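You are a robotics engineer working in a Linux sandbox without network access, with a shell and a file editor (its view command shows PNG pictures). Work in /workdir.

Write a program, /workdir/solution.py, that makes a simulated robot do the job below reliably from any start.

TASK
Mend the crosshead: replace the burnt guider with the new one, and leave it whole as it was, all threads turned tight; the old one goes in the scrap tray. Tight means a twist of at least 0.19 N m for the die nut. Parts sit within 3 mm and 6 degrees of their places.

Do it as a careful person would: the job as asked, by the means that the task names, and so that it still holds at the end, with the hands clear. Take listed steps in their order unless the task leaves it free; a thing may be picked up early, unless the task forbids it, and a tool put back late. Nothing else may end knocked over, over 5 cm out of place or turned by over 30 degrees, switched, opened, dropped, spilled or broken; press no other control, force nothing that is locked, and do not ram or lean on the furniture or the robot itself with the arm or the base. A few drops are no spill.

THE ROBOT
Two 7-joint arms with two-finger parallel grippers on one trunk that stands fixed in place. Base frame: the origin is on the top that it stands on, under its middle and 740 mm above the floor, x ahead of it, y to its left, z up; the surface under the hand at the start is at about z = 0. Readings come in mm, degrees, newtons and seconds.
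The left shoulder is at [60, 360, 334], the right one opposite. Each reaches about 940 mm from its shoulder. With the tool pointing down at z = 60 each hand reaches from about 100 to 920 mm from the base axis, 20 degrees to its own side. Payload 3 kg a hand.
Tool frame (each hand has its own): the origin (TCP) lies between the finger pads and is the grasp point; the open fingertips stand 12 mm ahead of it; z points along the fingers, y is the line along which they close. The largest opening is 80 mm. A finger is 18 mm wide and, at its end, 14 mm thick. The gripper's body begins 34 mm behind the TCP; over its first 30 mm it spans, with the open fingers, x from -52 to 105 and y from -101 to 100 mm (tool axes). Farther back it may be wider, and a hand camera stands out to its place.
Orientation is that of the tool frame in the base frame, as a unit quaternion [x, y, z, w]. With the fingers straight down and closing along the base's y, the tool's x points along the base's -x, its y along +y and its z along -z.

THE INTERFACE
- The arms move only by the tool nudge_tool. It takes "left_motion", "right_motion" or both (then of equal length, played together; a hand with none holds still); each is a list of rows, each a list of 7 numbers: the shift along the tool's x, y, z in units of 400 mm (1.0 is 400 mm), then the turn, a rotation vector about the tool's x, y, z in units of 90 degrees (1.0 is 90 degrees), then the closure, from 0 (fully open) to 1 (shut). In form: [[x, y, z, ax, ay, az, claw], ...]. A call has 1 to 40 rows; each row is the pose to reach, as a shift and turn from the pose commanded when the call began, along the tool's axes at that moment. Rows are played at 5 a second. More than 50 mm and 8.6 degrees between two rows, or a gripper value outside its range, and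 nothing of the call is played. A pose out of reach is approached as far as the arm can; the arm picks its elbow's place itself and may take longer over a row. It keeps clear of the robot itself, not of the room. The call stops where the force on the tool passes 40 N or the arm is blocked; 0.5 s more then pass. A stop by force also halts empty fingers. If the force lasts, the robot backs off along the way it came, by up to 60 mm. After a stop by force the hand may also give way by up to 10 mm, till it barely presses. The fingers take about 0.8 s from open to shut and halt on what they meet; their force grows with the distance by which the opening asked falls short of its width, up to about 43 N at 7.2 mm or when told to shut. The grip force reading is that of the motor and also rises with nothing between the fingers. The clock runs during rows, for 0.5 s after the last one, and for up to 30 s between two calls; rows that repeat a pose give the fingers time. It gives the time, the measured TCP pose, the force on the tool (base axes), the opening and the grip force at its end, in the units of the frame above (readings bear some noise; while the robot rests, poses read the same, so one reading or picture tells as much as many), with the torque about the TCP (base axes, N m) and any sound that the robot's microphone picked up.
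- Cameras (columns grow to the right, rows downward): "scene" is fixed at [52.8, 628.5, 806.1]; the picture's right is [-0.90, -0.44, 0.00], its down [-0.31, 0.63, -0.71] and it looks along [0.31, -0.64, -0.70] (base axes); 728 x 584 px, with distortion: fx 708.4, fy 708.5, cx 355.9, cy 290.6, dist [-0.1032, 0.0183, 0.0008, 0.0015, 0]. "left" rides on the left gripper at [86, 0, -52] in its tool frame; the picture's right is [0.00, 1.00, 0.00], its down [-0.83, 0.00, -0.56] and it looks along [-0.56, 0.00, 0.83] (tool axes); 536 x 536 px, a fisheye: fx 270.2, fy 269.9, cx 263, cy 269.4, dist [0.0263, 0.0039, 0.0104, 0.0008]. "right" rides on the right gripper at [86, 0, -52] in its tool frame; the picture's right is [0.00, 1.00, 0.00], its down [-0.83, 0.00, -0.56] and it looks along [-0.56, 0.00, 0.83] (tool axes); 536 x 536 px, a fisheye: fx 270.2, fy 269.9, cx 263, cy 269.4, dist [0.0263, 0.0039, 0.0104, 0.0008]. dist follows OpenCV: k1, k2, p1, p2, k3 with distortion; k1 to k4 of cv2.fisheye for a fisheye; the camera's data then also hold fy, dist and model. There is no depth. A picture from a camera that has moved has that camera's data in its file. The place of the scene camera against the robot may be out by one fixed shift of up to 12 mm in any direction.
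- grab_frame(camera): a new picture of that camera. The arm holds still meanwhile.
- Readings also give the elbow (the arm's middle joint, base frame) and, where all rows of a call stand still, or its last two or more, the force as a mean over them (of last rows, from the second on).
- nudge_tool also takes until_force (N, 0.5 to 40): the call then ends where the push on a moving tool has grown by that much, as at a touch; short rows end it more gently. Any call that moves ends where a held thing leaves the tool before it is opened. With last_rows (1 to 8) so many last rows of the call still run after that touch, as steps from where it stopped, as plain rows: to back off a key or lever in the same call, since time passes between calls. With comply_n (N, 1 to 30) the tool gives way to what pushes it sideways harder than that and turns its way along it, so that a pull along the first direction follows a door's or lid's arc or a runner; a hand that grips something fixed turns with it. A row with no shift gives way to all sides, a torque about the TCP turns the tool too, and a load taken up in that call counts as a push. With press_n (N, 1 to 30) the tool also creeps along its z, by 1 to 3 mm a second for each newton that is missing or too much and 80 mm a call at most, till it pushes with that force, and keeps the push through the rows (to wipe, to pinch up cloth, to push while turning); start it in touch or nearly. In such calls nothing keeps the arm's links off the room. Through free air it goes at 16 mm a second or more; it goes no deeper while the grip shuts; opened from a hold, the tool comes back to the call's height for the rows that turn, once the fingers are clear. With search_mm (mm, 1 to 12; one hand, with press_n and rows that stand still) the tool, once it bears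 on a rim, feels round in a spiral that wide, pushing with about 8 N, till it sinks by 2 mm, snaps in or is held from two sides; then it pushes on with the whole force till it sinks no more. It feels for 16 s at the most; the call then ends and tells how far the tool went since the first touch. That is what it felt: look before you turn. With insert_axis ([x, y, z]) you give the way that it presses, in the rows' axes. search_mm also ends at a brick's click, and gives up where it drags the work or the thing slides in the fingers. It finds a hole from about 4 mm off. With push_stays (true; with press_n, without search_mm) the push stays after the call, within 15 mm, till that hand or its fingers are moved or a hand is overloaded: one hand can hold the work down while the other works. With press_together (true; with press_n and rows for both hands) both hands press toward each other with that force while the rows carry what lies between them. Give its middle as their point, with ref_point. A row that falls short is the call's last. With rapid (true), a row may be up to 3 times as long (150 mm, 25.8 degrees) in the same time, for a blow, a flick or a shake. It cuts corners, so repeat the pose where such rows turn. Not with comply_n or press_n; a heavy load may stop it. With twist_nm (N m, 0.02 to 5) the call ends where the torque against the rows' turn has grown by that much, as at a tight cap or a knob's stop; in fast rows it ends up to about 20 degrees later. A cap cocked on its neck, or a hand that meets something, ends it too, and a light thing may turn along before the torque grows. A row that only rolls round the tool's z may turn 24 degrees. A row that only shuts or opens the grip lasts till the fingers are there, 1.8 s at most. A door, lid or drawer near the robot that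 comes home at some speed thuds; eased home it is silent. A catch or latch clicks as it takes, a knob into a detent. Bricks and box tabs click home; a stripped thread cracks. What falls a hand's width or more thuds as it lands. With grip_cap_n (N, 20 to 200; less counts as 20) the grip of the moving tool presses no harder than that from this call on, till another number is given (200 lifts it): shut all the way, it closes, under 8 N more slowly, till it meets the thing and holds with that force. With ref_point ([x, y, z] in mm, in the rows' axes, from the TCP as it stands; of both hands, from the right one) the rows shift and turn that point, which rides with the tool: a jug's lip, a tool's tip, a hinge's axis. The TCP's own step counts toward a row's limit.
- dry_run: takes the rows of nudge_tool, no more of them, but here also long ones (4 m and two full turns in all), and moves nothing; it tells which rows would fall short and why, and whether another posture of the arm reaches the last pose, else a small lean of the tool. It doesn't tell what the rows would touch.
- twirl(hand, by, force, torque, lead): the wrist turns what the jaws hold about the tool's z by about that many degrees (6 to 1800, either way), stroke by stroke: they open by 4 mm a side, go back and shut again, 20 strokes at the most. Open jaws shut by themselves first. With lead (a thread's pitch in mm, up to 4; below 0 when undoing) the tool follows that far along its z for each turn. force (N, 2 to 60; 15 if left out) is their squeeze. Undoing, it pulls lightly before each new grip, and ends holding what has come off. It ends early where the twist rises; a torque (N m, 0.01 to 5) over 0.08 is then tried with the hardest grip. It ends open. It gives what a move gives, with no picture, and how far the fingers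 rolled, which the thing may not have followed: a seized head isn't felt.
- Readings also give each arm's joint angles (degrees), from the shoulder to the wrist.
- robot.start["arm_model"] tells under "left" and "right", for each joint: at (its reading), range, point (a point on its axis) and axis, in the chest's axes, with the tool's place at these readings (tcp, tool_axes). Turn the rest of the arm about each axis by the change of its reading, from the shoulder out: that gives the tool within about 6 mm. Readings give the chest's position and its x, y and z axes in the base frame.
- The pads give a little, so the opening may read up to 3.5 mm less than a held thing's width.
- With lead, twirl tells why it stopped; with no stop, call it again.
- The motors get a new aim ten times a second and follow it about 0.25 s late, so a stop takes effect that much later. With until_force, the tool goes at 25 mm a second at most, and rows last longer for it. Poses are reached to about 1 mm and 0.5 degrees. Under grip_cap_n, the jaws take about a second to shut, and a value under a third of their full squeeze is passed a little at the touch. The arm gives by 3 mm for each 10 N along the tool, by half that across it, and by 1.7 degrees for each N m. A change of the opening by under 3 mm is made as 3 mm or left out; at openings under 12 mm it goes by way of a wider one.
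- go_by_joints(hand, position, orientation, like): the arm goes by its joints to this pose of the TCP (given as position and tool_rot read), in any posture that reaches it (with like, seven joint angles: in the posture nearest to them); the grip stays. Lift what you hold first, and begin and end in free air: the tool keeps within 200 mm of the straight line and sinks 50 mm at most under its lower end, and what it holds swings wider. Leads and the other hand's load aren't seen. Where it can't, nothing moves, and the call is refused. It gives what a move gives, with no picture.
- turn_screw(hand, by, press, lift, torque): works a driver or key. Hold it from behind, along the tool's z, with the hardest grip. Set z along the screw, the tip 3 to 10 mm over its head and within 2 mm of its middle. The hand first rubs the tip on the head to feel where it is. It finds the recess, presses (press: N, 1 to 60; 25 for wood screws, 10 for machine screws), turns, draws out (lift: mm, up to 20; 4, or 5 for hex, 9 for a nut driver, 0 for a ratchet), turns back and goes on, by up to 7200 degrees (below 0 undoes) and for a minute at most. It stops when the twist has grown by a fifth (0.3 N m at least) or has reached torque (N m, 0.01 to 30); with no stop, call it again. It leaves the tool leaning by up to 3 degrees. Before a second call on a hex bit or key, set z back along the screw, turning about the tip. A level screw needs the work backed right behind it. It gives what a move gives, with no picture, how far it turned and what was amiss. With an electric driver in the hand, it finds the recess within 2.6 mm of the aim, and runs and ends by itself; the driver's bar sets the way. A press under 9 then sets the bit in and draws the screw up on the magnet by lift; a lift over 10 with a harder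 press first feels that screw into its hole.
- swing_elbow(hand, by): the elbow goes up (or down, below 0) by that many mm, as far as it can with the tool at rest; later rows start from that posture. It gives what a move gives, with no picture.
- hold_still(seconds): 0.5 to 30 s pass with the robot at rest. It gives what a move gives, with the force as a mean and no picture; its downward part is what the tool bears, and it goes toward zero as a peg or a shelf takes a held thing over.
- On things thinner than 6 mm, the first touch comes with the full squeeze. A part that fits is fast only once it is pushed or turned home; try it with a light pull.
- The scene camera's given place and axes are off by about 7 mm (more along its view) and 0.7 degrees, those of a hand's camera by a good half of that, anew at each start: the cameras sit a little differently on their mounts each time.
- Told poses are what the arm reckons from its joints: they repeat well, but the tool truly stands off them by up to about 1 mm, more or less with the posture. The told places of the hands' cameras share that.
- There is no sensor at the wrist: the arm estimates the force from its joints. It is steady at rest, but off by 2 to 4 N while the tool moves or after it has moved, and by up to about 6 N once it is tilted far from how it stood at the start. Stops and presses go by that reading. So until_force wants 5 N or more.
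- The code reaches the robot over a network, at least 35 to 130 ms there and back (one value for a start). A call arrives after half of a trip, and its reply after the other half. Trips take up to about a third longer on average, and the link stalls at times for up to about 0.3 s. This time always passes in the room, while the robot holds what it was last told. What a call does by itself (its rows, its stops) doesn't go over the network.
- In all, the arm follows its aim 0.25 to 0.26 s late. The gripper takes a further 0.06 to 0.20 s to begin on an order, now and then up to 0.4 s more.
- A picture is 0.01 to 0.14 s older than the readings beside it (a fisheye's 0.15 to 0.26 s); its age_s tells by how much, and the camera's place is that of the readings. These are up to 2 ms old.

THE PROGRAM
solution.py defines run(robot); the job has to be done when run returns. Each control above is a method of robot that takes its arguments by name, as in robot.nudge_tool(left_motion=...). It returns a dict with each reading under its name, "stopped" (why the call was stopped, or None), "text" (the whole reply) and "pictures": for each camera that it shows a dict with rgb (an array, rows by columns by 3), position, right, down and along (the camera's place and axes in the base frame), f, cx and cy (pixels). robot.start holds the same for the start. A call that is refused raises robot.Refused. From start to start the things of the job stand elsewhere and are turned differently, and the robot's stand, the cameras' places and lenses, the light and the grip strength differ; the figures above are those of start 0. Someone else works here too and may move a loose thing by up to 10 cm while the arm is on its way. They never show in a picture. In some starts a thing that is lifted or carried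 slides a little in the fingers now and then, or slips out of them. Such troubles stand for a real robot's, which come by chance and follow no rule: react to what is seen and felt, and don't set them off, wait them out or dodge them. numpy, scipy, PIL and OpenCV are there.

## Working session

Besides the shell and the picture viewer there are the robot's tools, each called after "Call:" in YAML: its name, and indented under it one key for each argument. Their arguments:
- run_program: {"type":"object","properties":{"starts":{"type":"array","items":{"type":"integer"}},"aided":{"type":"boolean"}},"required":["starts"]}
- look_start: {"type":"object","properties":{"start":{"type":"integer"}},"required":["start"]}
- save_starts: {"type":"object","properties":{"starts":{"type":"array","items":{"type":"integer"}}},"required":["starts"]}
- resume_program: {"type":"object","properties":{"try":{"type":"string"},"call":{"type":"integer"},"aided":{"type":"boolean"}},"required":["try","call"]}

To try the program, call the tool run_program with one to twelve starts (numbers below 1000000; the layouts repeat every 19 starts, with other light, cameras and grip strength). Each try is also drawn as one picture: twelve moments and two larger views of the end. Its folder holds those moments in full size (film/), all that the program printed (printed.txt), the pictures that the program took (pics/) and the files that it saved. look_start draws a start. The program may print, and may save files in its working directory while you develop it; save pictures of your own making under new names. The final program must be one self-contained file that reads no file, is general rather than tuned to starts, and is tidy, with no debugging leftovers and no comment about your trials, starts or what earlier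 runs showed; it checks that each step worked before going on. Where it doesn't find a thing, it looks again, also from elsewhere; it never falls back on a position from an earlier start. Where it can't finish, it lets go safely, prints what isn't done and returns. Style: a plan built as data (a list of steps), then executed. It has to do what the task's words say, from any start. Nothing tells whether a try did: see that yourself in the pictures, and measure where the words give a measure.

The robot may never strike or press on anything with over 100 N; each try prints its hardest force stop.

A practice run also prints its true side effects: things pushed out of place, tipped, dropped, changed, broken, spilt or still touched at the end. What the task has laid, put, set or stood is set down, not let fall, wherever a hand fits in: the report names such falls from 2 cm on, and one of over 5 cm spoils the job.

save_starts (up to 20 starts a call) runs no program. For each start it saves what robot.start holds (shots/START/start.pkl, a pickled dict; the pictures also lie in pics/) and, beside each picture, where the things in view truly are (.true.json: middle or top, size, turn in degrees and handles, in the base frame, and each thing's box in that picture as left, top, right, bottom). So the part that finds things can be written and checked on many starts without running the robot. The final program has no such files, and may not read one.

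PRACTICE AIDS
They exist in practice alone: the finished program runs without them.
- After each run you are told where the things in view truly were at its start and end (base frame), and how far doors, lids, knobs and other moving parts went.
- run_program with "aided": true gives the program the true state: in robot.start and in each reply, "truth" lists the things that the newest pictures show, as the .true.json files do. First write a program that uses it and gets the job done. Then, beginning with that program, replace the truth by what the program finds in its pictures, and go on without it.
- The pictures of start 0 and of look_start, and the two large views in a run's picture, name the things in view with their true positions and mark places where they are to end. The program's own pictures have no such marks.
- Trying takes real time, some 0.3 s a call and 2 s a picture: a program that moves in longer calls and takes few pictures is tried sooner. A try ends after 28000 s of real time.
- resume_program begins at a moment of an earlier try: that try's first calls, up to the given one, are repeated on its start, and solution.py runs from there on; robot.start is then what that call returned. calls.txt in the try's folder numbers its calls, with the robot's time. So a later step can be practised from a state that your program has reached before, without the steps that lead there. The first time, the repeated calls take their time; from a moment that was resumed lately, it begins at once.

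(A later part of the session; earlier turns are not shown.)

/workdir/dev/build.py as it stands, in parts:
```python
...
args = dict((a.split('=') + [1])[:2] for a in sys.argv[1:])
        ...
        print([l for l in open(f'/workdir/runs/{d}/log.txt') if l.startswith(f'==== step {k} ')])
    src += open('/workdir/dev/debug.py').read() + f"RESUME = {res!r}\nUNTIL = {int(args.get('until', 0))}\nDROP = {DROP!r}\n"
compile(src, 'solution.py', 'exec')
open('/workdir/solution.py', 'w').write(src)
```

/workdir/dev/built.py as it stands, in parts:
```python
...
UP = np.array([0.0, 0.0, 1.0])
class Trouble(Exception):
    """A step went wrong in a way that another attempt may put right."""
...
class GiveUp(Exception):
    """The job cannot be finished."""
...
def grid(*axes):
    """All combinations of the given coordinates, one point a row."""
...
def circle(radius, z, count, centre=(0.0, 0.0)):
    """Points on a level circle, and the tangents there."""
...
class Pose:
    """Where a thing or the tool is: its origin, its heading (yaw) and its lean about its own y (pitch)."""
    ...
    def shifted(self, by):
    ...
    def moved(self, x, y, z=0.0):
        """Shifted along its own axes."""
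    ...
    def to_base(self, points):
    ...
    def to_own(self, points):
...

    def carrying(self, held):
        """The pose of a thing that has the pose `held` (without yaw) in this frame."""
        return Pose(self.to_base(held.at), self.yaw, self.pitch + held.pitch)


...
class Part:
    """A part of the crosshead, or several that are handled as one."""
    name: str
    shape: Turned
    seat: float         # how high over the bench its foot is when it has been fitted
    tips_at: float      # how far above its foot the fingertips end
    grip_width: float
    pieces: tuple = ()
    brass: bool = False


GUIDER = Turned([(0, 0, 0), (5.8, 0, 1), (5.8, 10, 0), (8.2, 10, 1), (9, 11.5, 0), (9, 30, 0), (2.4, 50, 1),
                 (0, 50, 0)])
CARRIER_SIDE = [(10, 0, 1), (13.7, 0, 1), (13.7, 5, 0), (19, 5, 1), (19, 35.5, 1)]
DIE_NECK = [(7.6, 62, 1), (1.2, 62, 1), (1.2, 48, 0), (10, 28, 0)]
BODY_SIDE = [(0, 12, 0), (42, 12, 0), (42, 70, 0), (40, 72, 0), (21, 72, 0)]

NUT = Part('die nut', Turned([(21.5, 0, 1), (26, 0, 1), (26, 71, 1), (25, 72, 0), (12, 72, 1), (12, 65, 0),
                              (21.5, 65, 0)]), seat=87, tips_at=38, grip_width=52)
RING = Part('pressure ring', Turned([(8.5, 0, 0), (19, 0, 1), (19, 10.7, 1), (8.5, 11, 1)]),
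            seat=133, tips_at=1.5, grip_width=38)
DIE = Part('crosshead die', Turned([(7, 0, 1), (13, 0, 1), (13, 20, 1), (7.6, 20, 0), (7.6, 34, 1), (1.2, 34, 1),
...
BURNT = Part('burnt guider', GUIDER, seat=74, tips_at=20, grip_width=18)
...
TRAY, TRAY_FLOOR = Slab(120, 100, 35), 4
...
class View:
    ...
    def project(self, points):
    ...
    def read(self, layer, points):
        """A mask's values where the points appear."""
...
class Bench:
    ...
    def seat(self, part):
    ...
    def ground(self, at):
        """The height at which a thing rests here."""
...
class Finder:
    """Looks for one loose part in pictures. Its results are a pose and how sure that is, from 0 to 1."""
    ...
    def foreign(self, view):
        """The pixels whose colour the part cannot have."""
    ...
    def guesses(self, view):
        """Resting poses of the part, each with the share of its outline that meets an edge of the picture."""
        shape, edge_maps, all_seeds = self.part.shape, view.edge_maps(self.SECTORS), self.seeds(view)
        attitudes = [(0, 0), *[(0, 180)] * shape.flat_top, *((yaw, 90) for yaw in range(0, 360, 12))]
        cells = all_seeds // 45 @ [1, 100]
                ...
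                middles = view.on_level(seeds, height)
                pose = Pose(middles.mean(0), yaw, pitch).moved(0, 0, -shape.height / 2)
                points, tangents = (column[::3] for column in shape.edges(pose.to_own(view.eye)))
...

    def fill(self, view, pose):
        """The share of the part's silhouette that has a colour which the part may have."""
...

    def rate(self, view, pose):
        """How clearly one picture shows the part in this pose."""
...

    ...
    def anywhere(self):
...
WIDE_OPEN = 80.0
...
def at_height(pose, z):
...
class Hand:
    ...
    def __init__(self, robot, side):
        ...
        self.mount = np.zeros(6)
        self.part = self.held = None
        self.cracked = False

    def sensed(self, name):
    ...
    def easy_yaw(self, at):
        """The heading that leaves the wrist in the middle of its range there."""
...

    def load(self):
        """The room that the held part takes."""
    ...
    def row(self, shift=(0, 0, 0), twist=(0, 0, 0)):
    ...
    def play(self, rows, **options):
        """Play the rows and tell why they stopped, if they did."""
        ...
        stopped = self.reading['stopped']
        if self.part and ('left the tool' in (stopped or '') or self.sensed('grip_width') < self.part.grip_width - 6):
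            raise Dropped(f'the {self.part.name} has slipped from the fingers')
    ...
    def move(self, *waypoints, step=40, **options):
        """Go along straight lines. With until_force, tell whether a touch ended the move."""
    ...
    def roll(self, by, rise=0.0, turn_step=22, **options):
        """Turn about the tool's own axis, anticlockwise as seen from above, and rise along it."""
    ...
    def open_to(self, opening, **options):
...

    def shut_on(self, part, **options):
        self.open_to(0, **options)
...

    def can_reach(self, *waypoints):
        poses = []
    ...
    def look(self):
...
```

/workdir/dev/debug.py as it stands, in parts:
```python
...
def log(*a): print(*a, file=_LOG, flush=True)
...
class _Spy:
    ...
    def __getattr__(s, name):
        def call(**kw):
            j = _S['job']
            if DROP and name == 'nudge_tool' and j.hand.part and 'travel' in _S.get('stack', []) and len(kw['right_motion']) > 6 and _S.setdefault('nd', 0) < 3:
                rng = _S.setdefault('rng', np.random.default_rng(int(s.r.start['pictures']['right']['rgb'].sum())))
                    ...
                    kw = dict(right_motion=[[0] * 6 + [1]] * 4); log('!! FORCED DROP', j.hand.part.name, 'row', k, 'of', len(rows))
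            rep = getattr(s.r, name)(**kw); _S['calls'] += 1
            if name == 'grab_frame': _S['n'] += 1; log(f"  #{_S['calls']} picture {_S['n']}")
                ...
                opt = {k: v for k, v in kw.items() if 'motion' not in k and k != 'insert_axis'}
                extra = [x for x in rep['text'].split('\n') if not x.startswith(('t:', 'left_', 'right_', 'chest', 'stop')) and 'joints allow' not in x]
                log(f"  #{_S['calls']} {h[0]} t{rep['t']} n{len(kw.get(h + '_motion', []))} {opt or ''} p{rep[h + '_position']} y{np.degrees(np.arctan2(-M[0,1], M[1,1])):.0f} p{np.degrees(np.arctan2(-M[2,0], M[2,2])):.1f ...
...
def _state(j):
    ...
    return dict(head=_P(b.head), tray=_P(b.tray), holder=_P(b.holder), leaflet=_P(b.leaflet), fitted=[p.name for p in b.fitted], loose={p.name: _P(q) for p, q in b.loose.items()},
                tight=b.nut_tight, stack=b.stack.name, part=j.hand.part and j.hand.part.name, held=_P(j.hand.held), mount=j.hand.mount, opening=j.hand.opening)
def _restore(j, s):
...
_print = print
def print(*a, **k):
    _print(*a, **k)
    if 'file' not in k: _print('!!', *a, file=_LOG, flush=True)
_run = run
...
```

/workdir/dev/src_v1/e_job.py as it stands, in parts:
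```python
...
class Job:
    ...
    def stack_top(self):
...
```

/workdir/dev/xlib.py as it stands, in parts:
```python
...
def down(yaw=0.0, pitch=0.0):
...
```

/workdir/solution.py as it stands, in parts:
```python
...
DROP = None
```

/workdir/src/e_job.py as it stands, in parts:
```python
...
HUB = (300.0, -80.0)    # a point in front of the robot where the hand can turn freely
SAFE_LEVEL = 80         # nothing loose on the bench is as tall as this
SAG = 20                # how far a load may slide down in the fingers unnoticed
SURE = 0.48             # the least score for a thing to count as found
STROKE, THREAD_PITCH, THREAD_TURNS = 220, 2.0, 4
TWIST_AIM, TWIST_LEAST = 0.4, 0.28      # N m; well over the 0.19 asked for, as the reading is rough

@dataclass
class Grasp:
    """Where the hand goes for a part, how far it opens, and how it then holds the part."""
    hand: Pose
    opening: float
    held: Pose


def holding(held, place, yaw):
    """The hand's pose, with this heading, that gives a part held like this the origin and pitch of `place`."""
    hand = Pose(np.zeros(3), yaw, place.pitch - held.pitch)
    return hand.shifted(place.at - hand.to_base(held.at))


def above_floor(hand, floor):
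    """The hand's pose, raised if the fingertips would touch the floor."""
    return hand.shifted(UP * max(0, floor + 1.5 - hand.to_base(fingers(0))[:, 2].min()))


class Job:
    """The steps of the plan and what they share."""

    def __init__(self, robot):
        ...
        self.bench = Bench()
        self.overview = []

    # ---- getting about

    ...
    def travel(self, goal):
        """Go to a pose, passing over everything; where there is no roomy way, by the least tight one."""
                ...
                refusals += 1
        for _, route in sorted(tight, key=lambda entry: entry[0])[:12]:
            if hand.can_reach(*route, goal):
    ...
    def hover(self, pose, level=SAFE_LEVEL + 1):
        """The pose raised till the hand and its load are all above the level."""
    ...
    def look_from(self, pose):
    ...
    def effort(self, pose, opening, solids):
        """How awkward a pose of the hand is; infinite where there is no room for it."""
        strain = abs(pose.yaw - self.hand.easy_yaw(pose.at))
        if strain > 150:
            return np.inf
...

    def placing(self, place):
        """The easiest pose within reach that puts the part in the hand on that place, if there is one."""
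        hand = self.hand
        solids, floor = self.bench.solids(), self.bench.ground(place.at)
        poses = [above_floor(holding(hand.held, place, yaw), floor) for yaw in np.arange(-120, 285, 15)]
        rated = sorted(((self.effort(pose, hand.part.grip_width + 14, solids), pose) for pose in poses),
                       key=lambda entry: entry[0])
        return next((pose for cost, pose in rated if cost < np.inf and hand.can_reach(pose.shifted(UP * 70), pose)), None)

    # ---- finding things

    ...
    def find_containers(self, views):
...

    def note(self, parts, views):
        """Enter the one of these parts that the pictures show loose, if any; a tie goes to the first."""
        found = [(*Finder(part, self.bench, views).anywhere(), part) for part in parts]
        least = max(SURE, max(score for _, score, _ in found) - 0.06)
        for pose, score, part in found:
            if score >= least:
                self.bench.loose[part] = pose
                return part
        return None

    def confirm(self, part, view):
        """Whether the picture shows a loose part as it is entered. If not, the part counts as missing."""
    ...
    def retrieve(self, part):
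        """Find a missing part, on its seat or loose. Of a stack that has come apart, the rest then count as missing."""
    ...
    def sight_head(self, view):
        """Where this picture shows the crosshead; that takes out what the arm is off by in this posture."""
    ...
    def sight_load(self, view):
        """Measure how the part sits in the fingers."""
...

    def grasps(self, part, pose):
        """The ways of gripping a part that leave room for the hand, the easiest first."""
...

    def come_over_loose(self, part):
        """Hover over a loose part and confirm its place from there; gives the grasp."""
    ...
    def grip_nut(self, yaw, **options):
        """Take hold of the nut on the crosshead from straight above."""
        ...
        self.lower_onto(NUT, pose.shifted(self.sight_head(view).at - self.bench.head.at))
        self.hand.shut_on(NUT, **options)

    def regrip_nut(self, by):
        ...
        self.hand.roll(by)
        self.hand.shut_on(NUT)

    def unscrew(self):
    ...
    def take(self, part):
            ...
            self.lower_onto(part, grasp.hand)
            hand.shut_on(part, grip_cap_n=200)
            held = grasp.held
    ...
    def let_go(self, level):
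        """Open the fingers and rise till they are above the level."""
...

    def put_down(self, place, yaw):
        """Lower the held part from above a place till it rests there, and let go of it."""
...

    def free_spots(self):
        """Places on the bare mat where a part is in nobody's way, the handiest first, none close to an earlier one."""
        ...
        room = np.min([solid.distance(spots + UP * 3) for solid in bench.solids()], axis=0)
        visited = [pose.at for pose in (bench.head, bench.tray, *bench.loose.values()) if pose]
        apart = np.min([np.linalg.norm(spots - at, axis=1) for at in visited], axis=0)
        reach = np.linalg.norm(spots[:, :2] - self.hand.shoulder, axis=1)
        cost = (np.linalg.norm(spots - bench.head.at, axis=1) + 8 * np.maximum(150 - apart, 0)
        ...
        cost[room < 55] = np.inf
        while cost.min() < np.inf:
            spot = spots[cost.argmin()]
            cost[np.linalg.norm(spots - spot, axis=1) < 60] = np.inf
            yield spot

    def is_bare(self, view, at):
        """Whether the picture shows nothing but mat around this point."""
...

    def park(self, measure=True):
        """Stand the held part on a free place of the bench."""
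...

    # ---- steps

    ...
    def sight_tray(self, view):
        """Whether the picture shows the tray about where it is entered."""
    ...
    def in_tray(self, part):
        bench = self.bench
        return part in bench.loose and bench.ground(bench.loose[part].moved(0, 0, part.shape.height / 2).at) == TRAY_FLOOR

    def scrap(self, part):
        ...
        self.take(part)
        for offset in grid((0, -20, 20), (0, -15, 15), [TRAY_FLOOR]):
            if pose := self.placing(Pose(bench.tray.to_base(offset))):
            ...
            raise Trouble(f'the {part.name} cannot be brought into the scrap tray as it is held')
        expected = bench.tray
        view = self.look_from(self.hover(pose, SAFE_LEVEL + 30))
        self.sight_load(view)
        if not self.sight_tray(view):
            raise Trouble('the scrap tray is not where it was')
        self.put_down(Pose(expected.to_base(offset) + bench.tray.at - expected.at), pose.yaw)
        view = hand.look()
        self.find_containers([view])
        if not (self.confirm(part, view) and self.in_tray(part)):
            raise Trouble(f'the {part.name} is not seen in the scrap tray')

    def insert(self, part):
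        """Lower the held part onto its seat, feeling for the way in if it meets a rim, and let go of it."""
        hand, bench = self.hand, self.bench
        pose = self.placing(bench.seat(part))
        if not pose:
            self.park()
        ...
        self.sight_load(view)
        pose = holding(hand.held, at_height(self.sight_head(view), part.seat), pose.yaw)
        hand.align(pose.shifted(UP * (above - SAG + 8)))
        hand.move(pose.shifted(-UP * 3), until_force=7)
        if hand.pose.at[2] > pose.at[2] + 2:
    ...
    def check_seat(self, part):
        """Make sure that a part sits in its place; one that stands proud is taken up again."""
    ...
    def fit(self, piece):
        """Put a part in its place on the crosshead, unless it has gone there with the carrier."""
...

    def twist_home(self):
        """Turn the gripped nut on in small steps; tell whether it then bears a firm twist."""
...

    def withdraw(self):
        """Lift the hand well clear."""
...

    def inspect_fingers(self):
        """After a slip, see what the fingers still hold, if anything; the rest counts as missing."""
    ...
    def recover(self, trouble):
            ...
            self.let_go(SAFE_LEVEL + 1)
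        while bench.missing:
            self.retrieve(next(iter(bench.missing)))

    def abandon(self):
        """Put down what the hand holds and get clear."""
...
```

```bash
cd /workdir && cp -r src dev/src_v2 && cat > dev/sub.py <<'E'
def sub(p, old, new, n=1):
    s = open('/workdir/' + p).read(); assert s.count(old) >= 1 and (n == 0 or s.count(old) == n), (s.count(old), old); open('/workdir/' + p, 'w').write(s.replace(old, new))
def block(p, start, end, new):
    s = open('/workdir/' + p).read(); i = s.index(start); j = s.index(end, i + 1); open('/workdir/' + p, 'w').write(s[:i] + new + s[j:])
E
cd dev && python - <<'E'
from sub import *
A, B, C, D, J = ('src/' + n + '.py' for n in ('a_shapes', 'b_vision', 'c_bench', 'd_hand', 'e_job'))
block(A, "    def carrying(self, held):", "\n\n# ----", '''    def carrying(self, held):
        """The pose of a turned part that has the pose `held` in this frame; held with a yaw, its axis is along y."""
        return Pose(self.to_base(held.at), self.yaw + held.yaw, held.pitch + (0 if held.yaw else self.pitch))
''')
sub(A, """    brass: bool = False

""", """    brass: bool = False

    def middle(self, pose):
        return pose.to_base(UP * self.shape.height / 2)

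    def posed(self, middle, yaw, pitch):
        return Pose(middle, yaw, pitch).moved(0, 0, -self.shape.height / 2)

""")
sub(A, "seat=133, tips_at=1.5,", "seat=133, tips_at=-2,")
sub(C, "pose = Pose(middles.mean(0), yaw, pitch).moved(0, 0, -shape.height / 2)", "pose = self.part.posed(middles.mean(0), yaw, pitch)")
block(C, "    def fill(self, view, pose):", "    def rate(", '''    def mistaken(self, view, pose, inside):
        """Whether the picture shows the part's lookalike: the new guider for the burnt one, or the nut upside down."""
        if self.part is NUT and pose.pitch == 0:
            inner, outer = (view.read(view.image, pose.to_base(circle(r, NUT.shape.height, 24)[0])) for r in (17, 23))
            return inner.mean() < 0.5 * outer.mean()
        return self.part is BURNT and view.colours['brass'][inside].mean() > 0.6

    def fill(self, view, pose):
        """The share of the part's silhouette that has a colour which the part may have."""
        corners = cv2.convexHull(view.project(pose.to_base(self.part.shape.hull)).astype(np.float32))
        inside = cv2.fillConvexPoly(np.zeros(view.size[::-1], np.uint8), np.round(corners).astype(np.int32), 1) > 0
        if not inside.any() or self.mistaken(view, pose, inside):
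            return 0.0
        return 1 - self.foreign(view)[inside].mean()

''')
sub(D, """        self.part = self.held = None
        self.cracked""", """        self.part = self.held = None        # what the fingers hold, and its pose in the hand's frame
        self.gripped = 0.0                  # how wide it was when they closed on it
        self.cracked""")
sub(D, "self.sensed('grip_width') < self.part.grip_width - 6):", "self.sensed('grip_width') < self.gripped - 6):")
block(D, "    def shut_on(", "    def can_reach(", '''    def shut_on(self, width, **options):
        self.open_to(0, **options)
        self.gripped = self.sensed('grip_width')
        if abs(self.gripped - width + 0.5) > 3.5:
            raise Trouble('the fingers have not closed on the part')

''')
sub(D, """    def load(self):""", '''    def holding(self, place, yaw):
        """The hand's pose, with this heading, that gives the held part this middle and this pitch."""
        pose = Pose(np.zeros(3), yaw, place.pitch - self.held.pitch)
        return pose.shifted(place.at - pose.to_base(self.part.middle(self.held)))

    def load(self):''')

block(J, "@dataclass\nclass Grasp:", "def above_floor(", '''@dataclass
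class Grasp:
    """Where the hand goes for a part, how far it opens, and how it then holds the part."""
    hand: Pose
    opening: float
    held: Pose


def grip_width(part, held):
    return part.shape.height if held.yaw else part.grip_width


def held_pose(hand, pose):
    """How a hand holds a part once it has closed on it: across the part's axis, or by its ends."""
    at, (x, y, z) = hand.to_own(pose.at), pose.axis @ hand.axes
    if abs(y) > 0.7:
        return Pose(at, np.copysign(90, y), 90)
    return Pose(at * [1, 0, 1], 0, np.degrees(np.arctan2(x - 1e-6, z)))


''')
block(J, "    def placing(self, place):", "    # ---- finding things", '''    def placing(self, place):
        """The easiest pose within reach that gives the held part this middle and this pitch, if there is one."""
        hand = self.hand
        solids, floor = self.bench.solids(), self.bench.ground(place.at)
        poses = [above_floor(hand.holding(place, yaw), floor) for yaw in HEADINGS]
        rated = [(self.effort(pose, hand.gripped + 14, solids), pose) for pose in poses]
        return next((pose for pose in cheapest(rated) if hand.can_reach(pose.shifted(UP * 70), pose)), None)

''')
sub(J, "        if strain > 150:", "        if strain > 150 or abs(pose.pitch) > STEEPEST:")
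sub(J, "SAFE_LEVEL = 80 ", "HEADINGS = range(-120, 285, 15)\nSTEEPEST = 70           # the most that the hand leans\nSAFE_LEVEL = 80 ")
sub(J, "def above_floor(", '''def cheapest(rated):
    """Of pairs (cost, option), the options that are possible, in the order of their cost."""
    return [option for cost, option in sorted(rated, key=lambda entry: entry[0]) if cost < np.inf]


def above_floor(''')
sub(J, "for _, route in sorted(tight, key=lambda entry: entry[0])[:12]:", "for route in cheapest(tight)[:12]:")
block(J, "    def note(self, parts, views):", "    def confirm(", '''    def note(self, parts, views):
        """Enter the one of these parts that the pictures show loose, if any."""
        pose, score, part = max(((*Finder(part, self.bench, views).anywhere(), part) for part in parts),
                                key=lambda entry: entry[1])
        if score < SURE:
            return None
        self.bench.loose[part] = pose
        return part

''')
block(J, "    def grasps(self, part, pose):", "    def come_over_loose(", '''    def working_grips(self, part, pose):
        """Poses of the hand, with a toll for each, that leave the part's foot free to be fitted."""
        if pose.pitch == 90:
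            attitudes = [(pose.yaw % 180 + half_turns + skew, pitch, 3 * abs(skew)) for half_turns, skew, pitch in
                         grid(range(-360, 361, 180), (0, -6, 6), (25, 30, 35, 45, -25, -35, -45))]
        else:
            attitudes = grid(HEADINGS, (0, 15, 25, 35, -15, -25), [0])
        for yaw, pitch, toll in attitudes:
            hand = Pose(pose.at, yaw, pitch)
            tips = pose.to_own(hand.to_base(grid((-9, 9), [0], [-12])))[:, 2].min()
            if abs(held_pose(hand, pose).pitch) < STEEPEST:
                yield hand.shifted(pose.axis * (part.tips_at - tips)), toll

    def makeshift_grips(self, part, pose):
        """Poses of the hand, with a toll for each, that will do to take the part to a better place or to tip it over."""
        middle = part.middle(pose)
        if pose.pitch == 90:
            headings = pose.yaw % 90 + np.arange(-180, 271, 90)
        else:
            headings, middle = HEADINGS[::2], middle + UP * max(part.shape.height / 2 - 22, 0)
        for yaw, pitch in grid(headings, (0, 15, 30, 45, -15, -25)):
            for aside, back in ((0, 0), (0, 7), (-5, 0), (5, 0)):
                yield Pose(middle, yaw, pitch).moved(aside, 0, back), 5 * (abs(aside) + back)

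    def grasps(self, part, pose, grips):
        """Those of the grips that leave room for the hand, the easiest first."""
        solids, floor, rated = self.bench.solids(without=[part]), self.bench.ground(part.middle(pose)), []
        for hand, toll in grips(part, pose):
            hand = above_floor(hand, floor)
            held = held_pose(hand, pose)
            if held.to_base(part.shape.hull)[:, 2].max() < 33:
                for spare, cost in ((28, 0), (14, 15), (7, 40)):
                    opening = min(grip_width(part, held) + spare, WIDE_OPEN)
                    cost += toll + abs(held.pitch) + abs(held.yaw) + self.effort(hand, opening, solids)
                    rated.append((cost, Grasp(hand, opening, held)))
        return cheapest(rated)

    def choose_grasp(self, part, pose):
        tried = set()
        for grips in (self.working_grips, self.makeshift_grips):
            for grasp in self.grasps(part, pose, grips):
                if (grasp.hand.yaw, grasp.hand.pitch) not in tried:
                    tried.add((grasp.hand.yaw, grasp.hand.pitch))
                    if self.hand.can_reach(grasp.hand.shifted(UP * 70), grasp.hand):
                        return grasp
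        return None

''')
sub(J, "self.hand.shut_on(NUT, **options)", "self.hand.shut_on(NUT.grip_width, **options)")
sub(J, "        self.hand.shut_on(NUT)\n", "        self.hand.shut_on(NUT.grip_width)\n")
sub(J, "hand.shut_on(part, grip_cap_n=200)", "hand.shut_on(grip_width(part, grasp.held), grip_cap_n=200)")
block(J, "    def put_down(self, place, yaw):", "    def free_spots(", '''    def landings(self, spots):
        """Ways to put the held part on one of the spots, as its place and the hand's pose.

        It is stood upright if that can be done, else laid on its side, else leant so far that it comes to lie.
        """
        shape, held = self.hand.part.shape, self.hand.held
        for pitch in [held.pitch] if held.yaw else np.copysign((0, 90, 105, 120), held.pitch):
            height = shape.height / 2 * abs(np.cos(np.radians(pitch))) + shape.radius * abs(np.sin(np.radians(pitch)))
            for spot in spots:
                place = Pose(spot + UP * height, 0, pitch)
                if pose := self.placing(place):
                    yield place, pose

    def put_down(self, place, yaw):
        """Lower the held part from above a place till it rests there, and let go of it."""
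        hand, part, floor = self.hand, self.hand.part, self.bench.ground(place.at)
        pose = above_floor(hand.holding(place, yaw), floor)
        hand.move(pose.shifted(UP * (SAG + 4)), step=25)
        hand.move(pose.shifted(-UP * 3), step=3, until_force=6)
        if hand.pose.at[2] > pose.at[2] + 6:
            raise Trouble(f'the {part.name} met something on its way down')
        load = hand.pose.carrying(hand.held)
        middle = np.append(part.middle(load)[:2], floor + (part.shape.radius if place.pitch else part.shape.height / 2))
        self.bench.loose[part] = part.posed(middle, load.yaw + 180 * (place.pitch < 0), 90 if place.pitch else 0)
        self.let_go(SAFE_LEVEL + 1)

''')
sub(J, """        visited = [pose.at for pose in (bench.head, bench.tray, *bench.loose.values()) if pose]
        apart = np.min([np.linalg.norm(spots - at, axis=1) for at in visited], axis=0)
""", """        visited = [pose.to_base(UP * along) for pose in (bench.head, bench.tray, *bench.loose.values()) if pose
                   for along in (0, 110)] + self.used_spots
        apart = np.min([np.linalg.norm(spots[:, :2] - at[:2], axis=1) for at in visited], axis=0)
""")
sub(J, """        while cost.min() < np.inf:
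            spot = spots[cost.argmin()]
            cost[np.linalg.norm(spots - spot, axis=1) < 60] = np.inf
            yield spot
""", """        chosen = []
        while cost.min() < np.inf and len(chosen) < 15:
            chosen.append(spots[cost.argmin()])
            cost[np.linalg.norm(spots - chosen[-1], axis=1) < 60] = np.inf
        return chosen
""")
sub(J, "        self.overview = []\n\n    # ---- getting", "        self.overview, self.used_spots = [], []\n\n    # ---- getting")
block(J, "    def park(self, measure=True):", "    # ---- steps", '''    def park(self):
        """Put the held part on a free place of the bench."""
        for place, pose in self.landings(self.free_spots()):
            view = self.look_from(self.hover(pose))
            if not place.pitch:
                self.sight_load(view)
            if self.is_bare(view, place.at):
                self.used_spots.append(place.at)
                return self.put_down(place, pose.yaw)
            self.find_containers([view])
        raise GiveUp(f'there is no place for the {self.hand.part.name}')

''')
sub(J, "bench.ground(bench.loose[part].moved(0, 0, part.shape.height / 2).at) == TRAY_FLOOR", "bench.ground(part.middle(bench.loose[part])) == TRAY_FLOOR")
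block(J, "        for offset in grid((0, -20, 20)", "        view = hand.look()\n        self.find_containers", '''        expected = bench.tray
        place, pose = next(self.landings(expected.to_base(grid((0, -20, 20), (0, -15, 15), [TRAY_FLOOR]))), (None, None))
        if not place:
            self.park()
            raise Trouble(f'the {part.name} cannot be brought into the scrap tray as it is held')
        view = self.look_from(self.hover(pose, SAFE_LEVEL + 30))
        if not place.pitch:
            self.sight_load(view)
        if not self.sight_tray(view):
            raise Trouble('the scrap tray is not where it was')
        self.put_down(place.shifted(bench.tray.at - expected.at), pose.yaw)
''')
sub(J, """        pose = self.placing(bench.seat(part))
""", """        place = Pose(part.middle(bench.seat(part)))
        pose = None if hand.held.yaw else self.placing(place)
""")
sub(J, "pose = holding(hand.held, at_height(self.sight_head(view), part.seat), pose.yaw)", "pose = hand.holding(place.shifted(self.sight_head(view).at - bench.head.at), pose.yaw)")
sub(J, "hand.move(pose.shifted(-UP * 3), until_force=7)", "hand.move(pose.shifted(-UP * 3), step=4, until_force=7)")
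block(J, "    def twist_home(self):", "    def withdraw(", '''    def twist_home(self, idle):
        """Turn the gripped nut on in small steps; tell whether it then bears a firm twist beyond the idle reading."""
        twists = []
        while len(twists) < 3 or (len(twists) < 9 and np.mean(twists[-3:]) < TWIST_AIM):
            self.hand.roll(-1.5, turn_step=0.75)
            twists.append(self.hand.sensed('moment')[2] - idle)
        return np.mean(twists[-3:]) > TWIST_LEAST

    def tighten(self):
        """Run the nut down its thread and turn it tight."""
        hand, bench = self.hand, self.bench
        if NUT not in bench.fitted:
            self.fit(NUT)
        start, idle = hand.easy_yaw(bench.head.at) + STROKE / 2, []
        self.grip_nut(start, grip_cap_n=28)
        for stroke in range(1, 14):
            near_end = stroke * STROKE > 360 * THREAD_TURNS - 60
            idle.append(hand.sensed('moment')[2])
            if not hand.roll(-STROKE, -THREAD_PITCH * STROKE / 360, 8 if near_end else 15, twist_nm=0.33):
                idle.append(hand.sensed('moment')[2])
            elif self.twist_home(np.median(idle)):
                bench.nut_tight = True
                self.let_go(bench.stack_top() + 15)
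                if hand.cracked:
                    raise GiveUp('the thread of the die nut has cracked')
                return self.check_seat(NUT)
            self.regrip_nut(start - hand.pose.yaw)
        raise GiveUp('the die nut does not get tight')

''')
block(J, "    def inspect_fingers(self):", "    def abandon(", '''    def unload(self):
        """After a slip the part counts as missing; whatever the fingers still hold of it is set down by feel."""
        hand, bench = self.hand, self.bench
        bench.missing[hand.part], hand.gripped = hand.pose.at, 0
        hand.play([hand.row()] * 4)
        if hand.sensed('grip_width') > 8:
            bench.missing[hand.part] = spot = self.free_spots()[0]
            pose = Pose(spot + UP * 14, hand.easy_yaw(spot))
            self.travel(pose.shifted(UP * 130))
            hand.move(pose, step=4, until_force=6)
        self.let_go(SAFE_LEVEL + 1)

    def recover(self, trouble):
        """Get clear after a mishap, and find whatever is missing."""
        hand, bench = self.hand, self.bench
        if isinstance(trouble, Dropped):
            self.unload()
        elif not hand.part:
            self.let_go(SAFE_LEVEL + 1)
        while bench.missing and not hand.part:
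            self.retrieve(next(iter(bench.missing)))

''')
E
grep -n "SAG\b" ../src/e_job.py | head -20; grep -n "'park'\|held=\|hand.opening" debug.py | cut -c1-120
```

```text
12:SAG = 20                # how far a load may slide down in the fingers unnoticed
74:            swept = np.vstack([swept, *(hand.cargo(pose) - UP * SAG for pose in poses)])
416:        hand.move(pose.shifted(UP * (SAG + 4)), step=25)
516:        above = bench.stack_top() + SAG - part.seat
520:        hand.align(pose.shifted(UP * (above - SAG + 8)))
83:for _n in ('recover', 'search', 'take', 'retrieve', 'park', 'insert', 'travel'):
95:                tight=b.nut_tight, stack=b.stack.name, part=j.hand.part and j.hand.part.name, held=_P(j.hand.held), m
100:    j.hand.part, j.hand.held, j.hand.mount, j.hand.opening = N.get(s['part']), U(s['held']), s['mount'], s['opening'
```

```bash
cd /workdir/dev && python - <<'E'
from sub import *
sub('src/e_job.py', "while bench.missing and not hand.part:", "while bench.missing:")
G = 'dev/debug.py'
block(G, "            if DROP and name == 'nudge_tool'", "            rep = getattr(s.r, name)(**kw)", '''            if DROP and name == 'nudge_tool' and 'right_motion' in kw:
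                rng = _S.setdefault('rng', np.random.default_rng(int(s.r.start['pictures']['right']['rgb'].sum()) + SEED))
                if not j.hand.part: _S['due'] = None
                elif _S.get('due') is None: _S['due'] = int(rng.integers(1, 34)) if rng.random() < DROP.get(j.hand.part.name, 0) and _S.setdefault('nd', 0) < MAXDROPS else 10 ** 6
                if j.hand.part and _S['due'] < len(kw['right_motion']) and 'press_n' not in kw:
                    rows = [list(r) for r in kw['right_motion']]; k = _S['due']; _S['nd'] += 1; _S['due'] = 10 ** 6
                    rows = (rows + rows[-1:] * 3)[:min(k + 3, 40)]
                    for r in rows[k:]: r[6] = max(0, 1 - (j.hand.gripped + 5) / 80)
                    s.r.nudge_tool(right_motion=rows); _S['calls'] += 1
                    kw = dict(right_motion=[[0] * 6 + [1]] * 4); log('!! FORCED DROP', j.hand.part.name, 'row', k, 'in', _S['stack'])
                elif j.hand.part: _S['due'] = max(0, _S['due'] - len(kw['right_motion']))
''')
sub(G, "'joints allow' not in x]", "'joints allow' not in x and 'head pan' not in x]")
sub(G, "'park', 'insert', 'travel'):", "'park', 'insert', 'travel', 'unload'):")
sub(G, "opening=j.hand.opening)", "opening=j.hand.opening, gripped=j.hand.gripped)")
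sub(G, "    j.hand.part, j.hand.held,", "    j.hand.gripped = s.get('gripped', 0)\n    j.hand.part, j.hand.held,")
sub(G, """def print(*a, **k):
    _print(*a, **k)
""", """def print(*a, **k):
    if not str(a[0]).startswith('Trying') or 'file' in k: _print(*(x[:110] if isinstance(x, str) and 'file' not in k else x for x in a), **k)
""")
sub('dev/build.py', "DROP = {DROP!r}\\n", "DROP = {DROP!r}\\nSEED = {int(args.get('seed', 0))}\\nMAXDROPS = {int(args.get('max', 2))}\\n")
E
cd .. && python dev/build.py && grep -n "step 11\|step 8 \|step 7 " runs/021_start101/log.txt runs/021_start109/log.txt runs/021_start106/log.txt; python dev/build.py resume=021_start101:11
```

```text
runs/021_start101/log.txt:155:==== step 7 fit the new guider (after call 98, t 182.2)
runs/021_start101/log.txt:189:==== step 8 fit the die carrier (after call 117, t 205.8)
runs/021_start101/log.txt:225:==== step 11 put on the die nut (after call 136, t 227.6)
runs/021_start109/log.txt:191:==== step 7 fit the new guider (after call 122, t 266.7)
runs/021_start109/log.txt:225:==== step 8 fit the die carrier (after call 141, t 289.6)
runs/021_start106/log.txt:146:==== step 7 fit the new guider (after call 88, t 155.1)
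['==== step 11 put on the die nut (after call 136, t 227.6)\n']
```

Call:
resume_program:
  try: "021_start101"
  call: 136
  aided: true

```text
start 101: the program ran to its end; ended at 395 s after 97 calls; force stops 0; side effects: none; picture: runs/022_start101/film.png
truly, at the start (base frame, mm): new guider middle [270.0, -140.0, 25.0], turned 21.0 degrees; crosshead die middle [255.0, 100.0, 130.0], turned -90.0 degrees; pressure ring middle [255.0, 100.0, 139.0], turned -90.0 degrees; die nut middle [255.0, 100.0, 115.0], turned -90.0 degrees; scrap top [358.0, -43.0, 4.0], turned -158.0 degrees; leaflet middle [591.0, 107.0, 133.0], turned -87.0 degrees; scrap tray middle [358.0, -43.0, 18.0], turned -158.0 degrees
truly, at the end (base frame, mm): new guider middle [255.0, 100.0, 99.0], turned -24.0 degrees; crosshead die middle [255.0, 100.0, 130.0], turned -90.0 degrees; pressure ring middle [255.0, 99.0, 139.0], turned -90.0 degrees; die nut middle [255.0, 100.0, 115.0], turned 98.0 degrees; burnt guider middle [357.0, -44.0, 29.0], turned -121.0 degrees; scrap top [358.0, -43.0, 4.0], turned -158.0 degrees; scrap tray middle [358.0, -43.0, 18.0], turned -158.0 degrees; leaflet middle [591.0, 107.0, 133.0], turned -87.0 degrees
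The crosshead is mended.
cpu 18 calls 97 pics 12
```

```bash
cd /workdir; ls; wc -l src/*.py dev/debug.py; ls runs 2>/dev/null | tail -5; cat dev/build.py
```

```text
data
dev
pics
runs
shots
solution.py
src
start0
  222 src/a_shapes.py
  190 src/b_vision.py
  235 src/c_bench.py
  176 src/d_hand.py
  660 src/e_job.py
  124 dev/debug.py
 1607 total
021_start108
021_start109
021_start110
021_start111
022_start101
# usage: build.py [final | until=N | resume=run_dir:step]
import sys, glob
src = ''.join(open(f).read() for f in sorted(glob.glob('/workdir/src/*.py')))
args = dict((a.split('=') + [1])[:2] for a in sys.argv[1:])
if 'final' not in args:
    res = None
    DROP = dict(zip(('die nut', 'die pack', 'burnt guider', 'new guider'), map(float, args['drop'].split(',')))) if 'drop' in args else None
    if 'resume' in args:
        d, k = args['resume'].split(':'); res = (int(k), open(f'/workdir/runs/{d}/state{k}.pkl', 'rb').read())
        print([l for l in open(f'/workdir/runs/{d}/log.txt') if l.startswith(f'==== step {k} ')])
    src += open('/workdir/dev/debug.py').read() + f"RESUME = {res!r}\nUNTIL = {int(args.get('until', 0))}\nDROP = {DROP!r}\nSEED = {int(args.get('seed', 0))}\nMAXDROPS = {int(args.get('max', 2))}\n"
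compile(src, 'solution.py', 'exec')
open('/workdir/solution.py', 'w').write(src)
```

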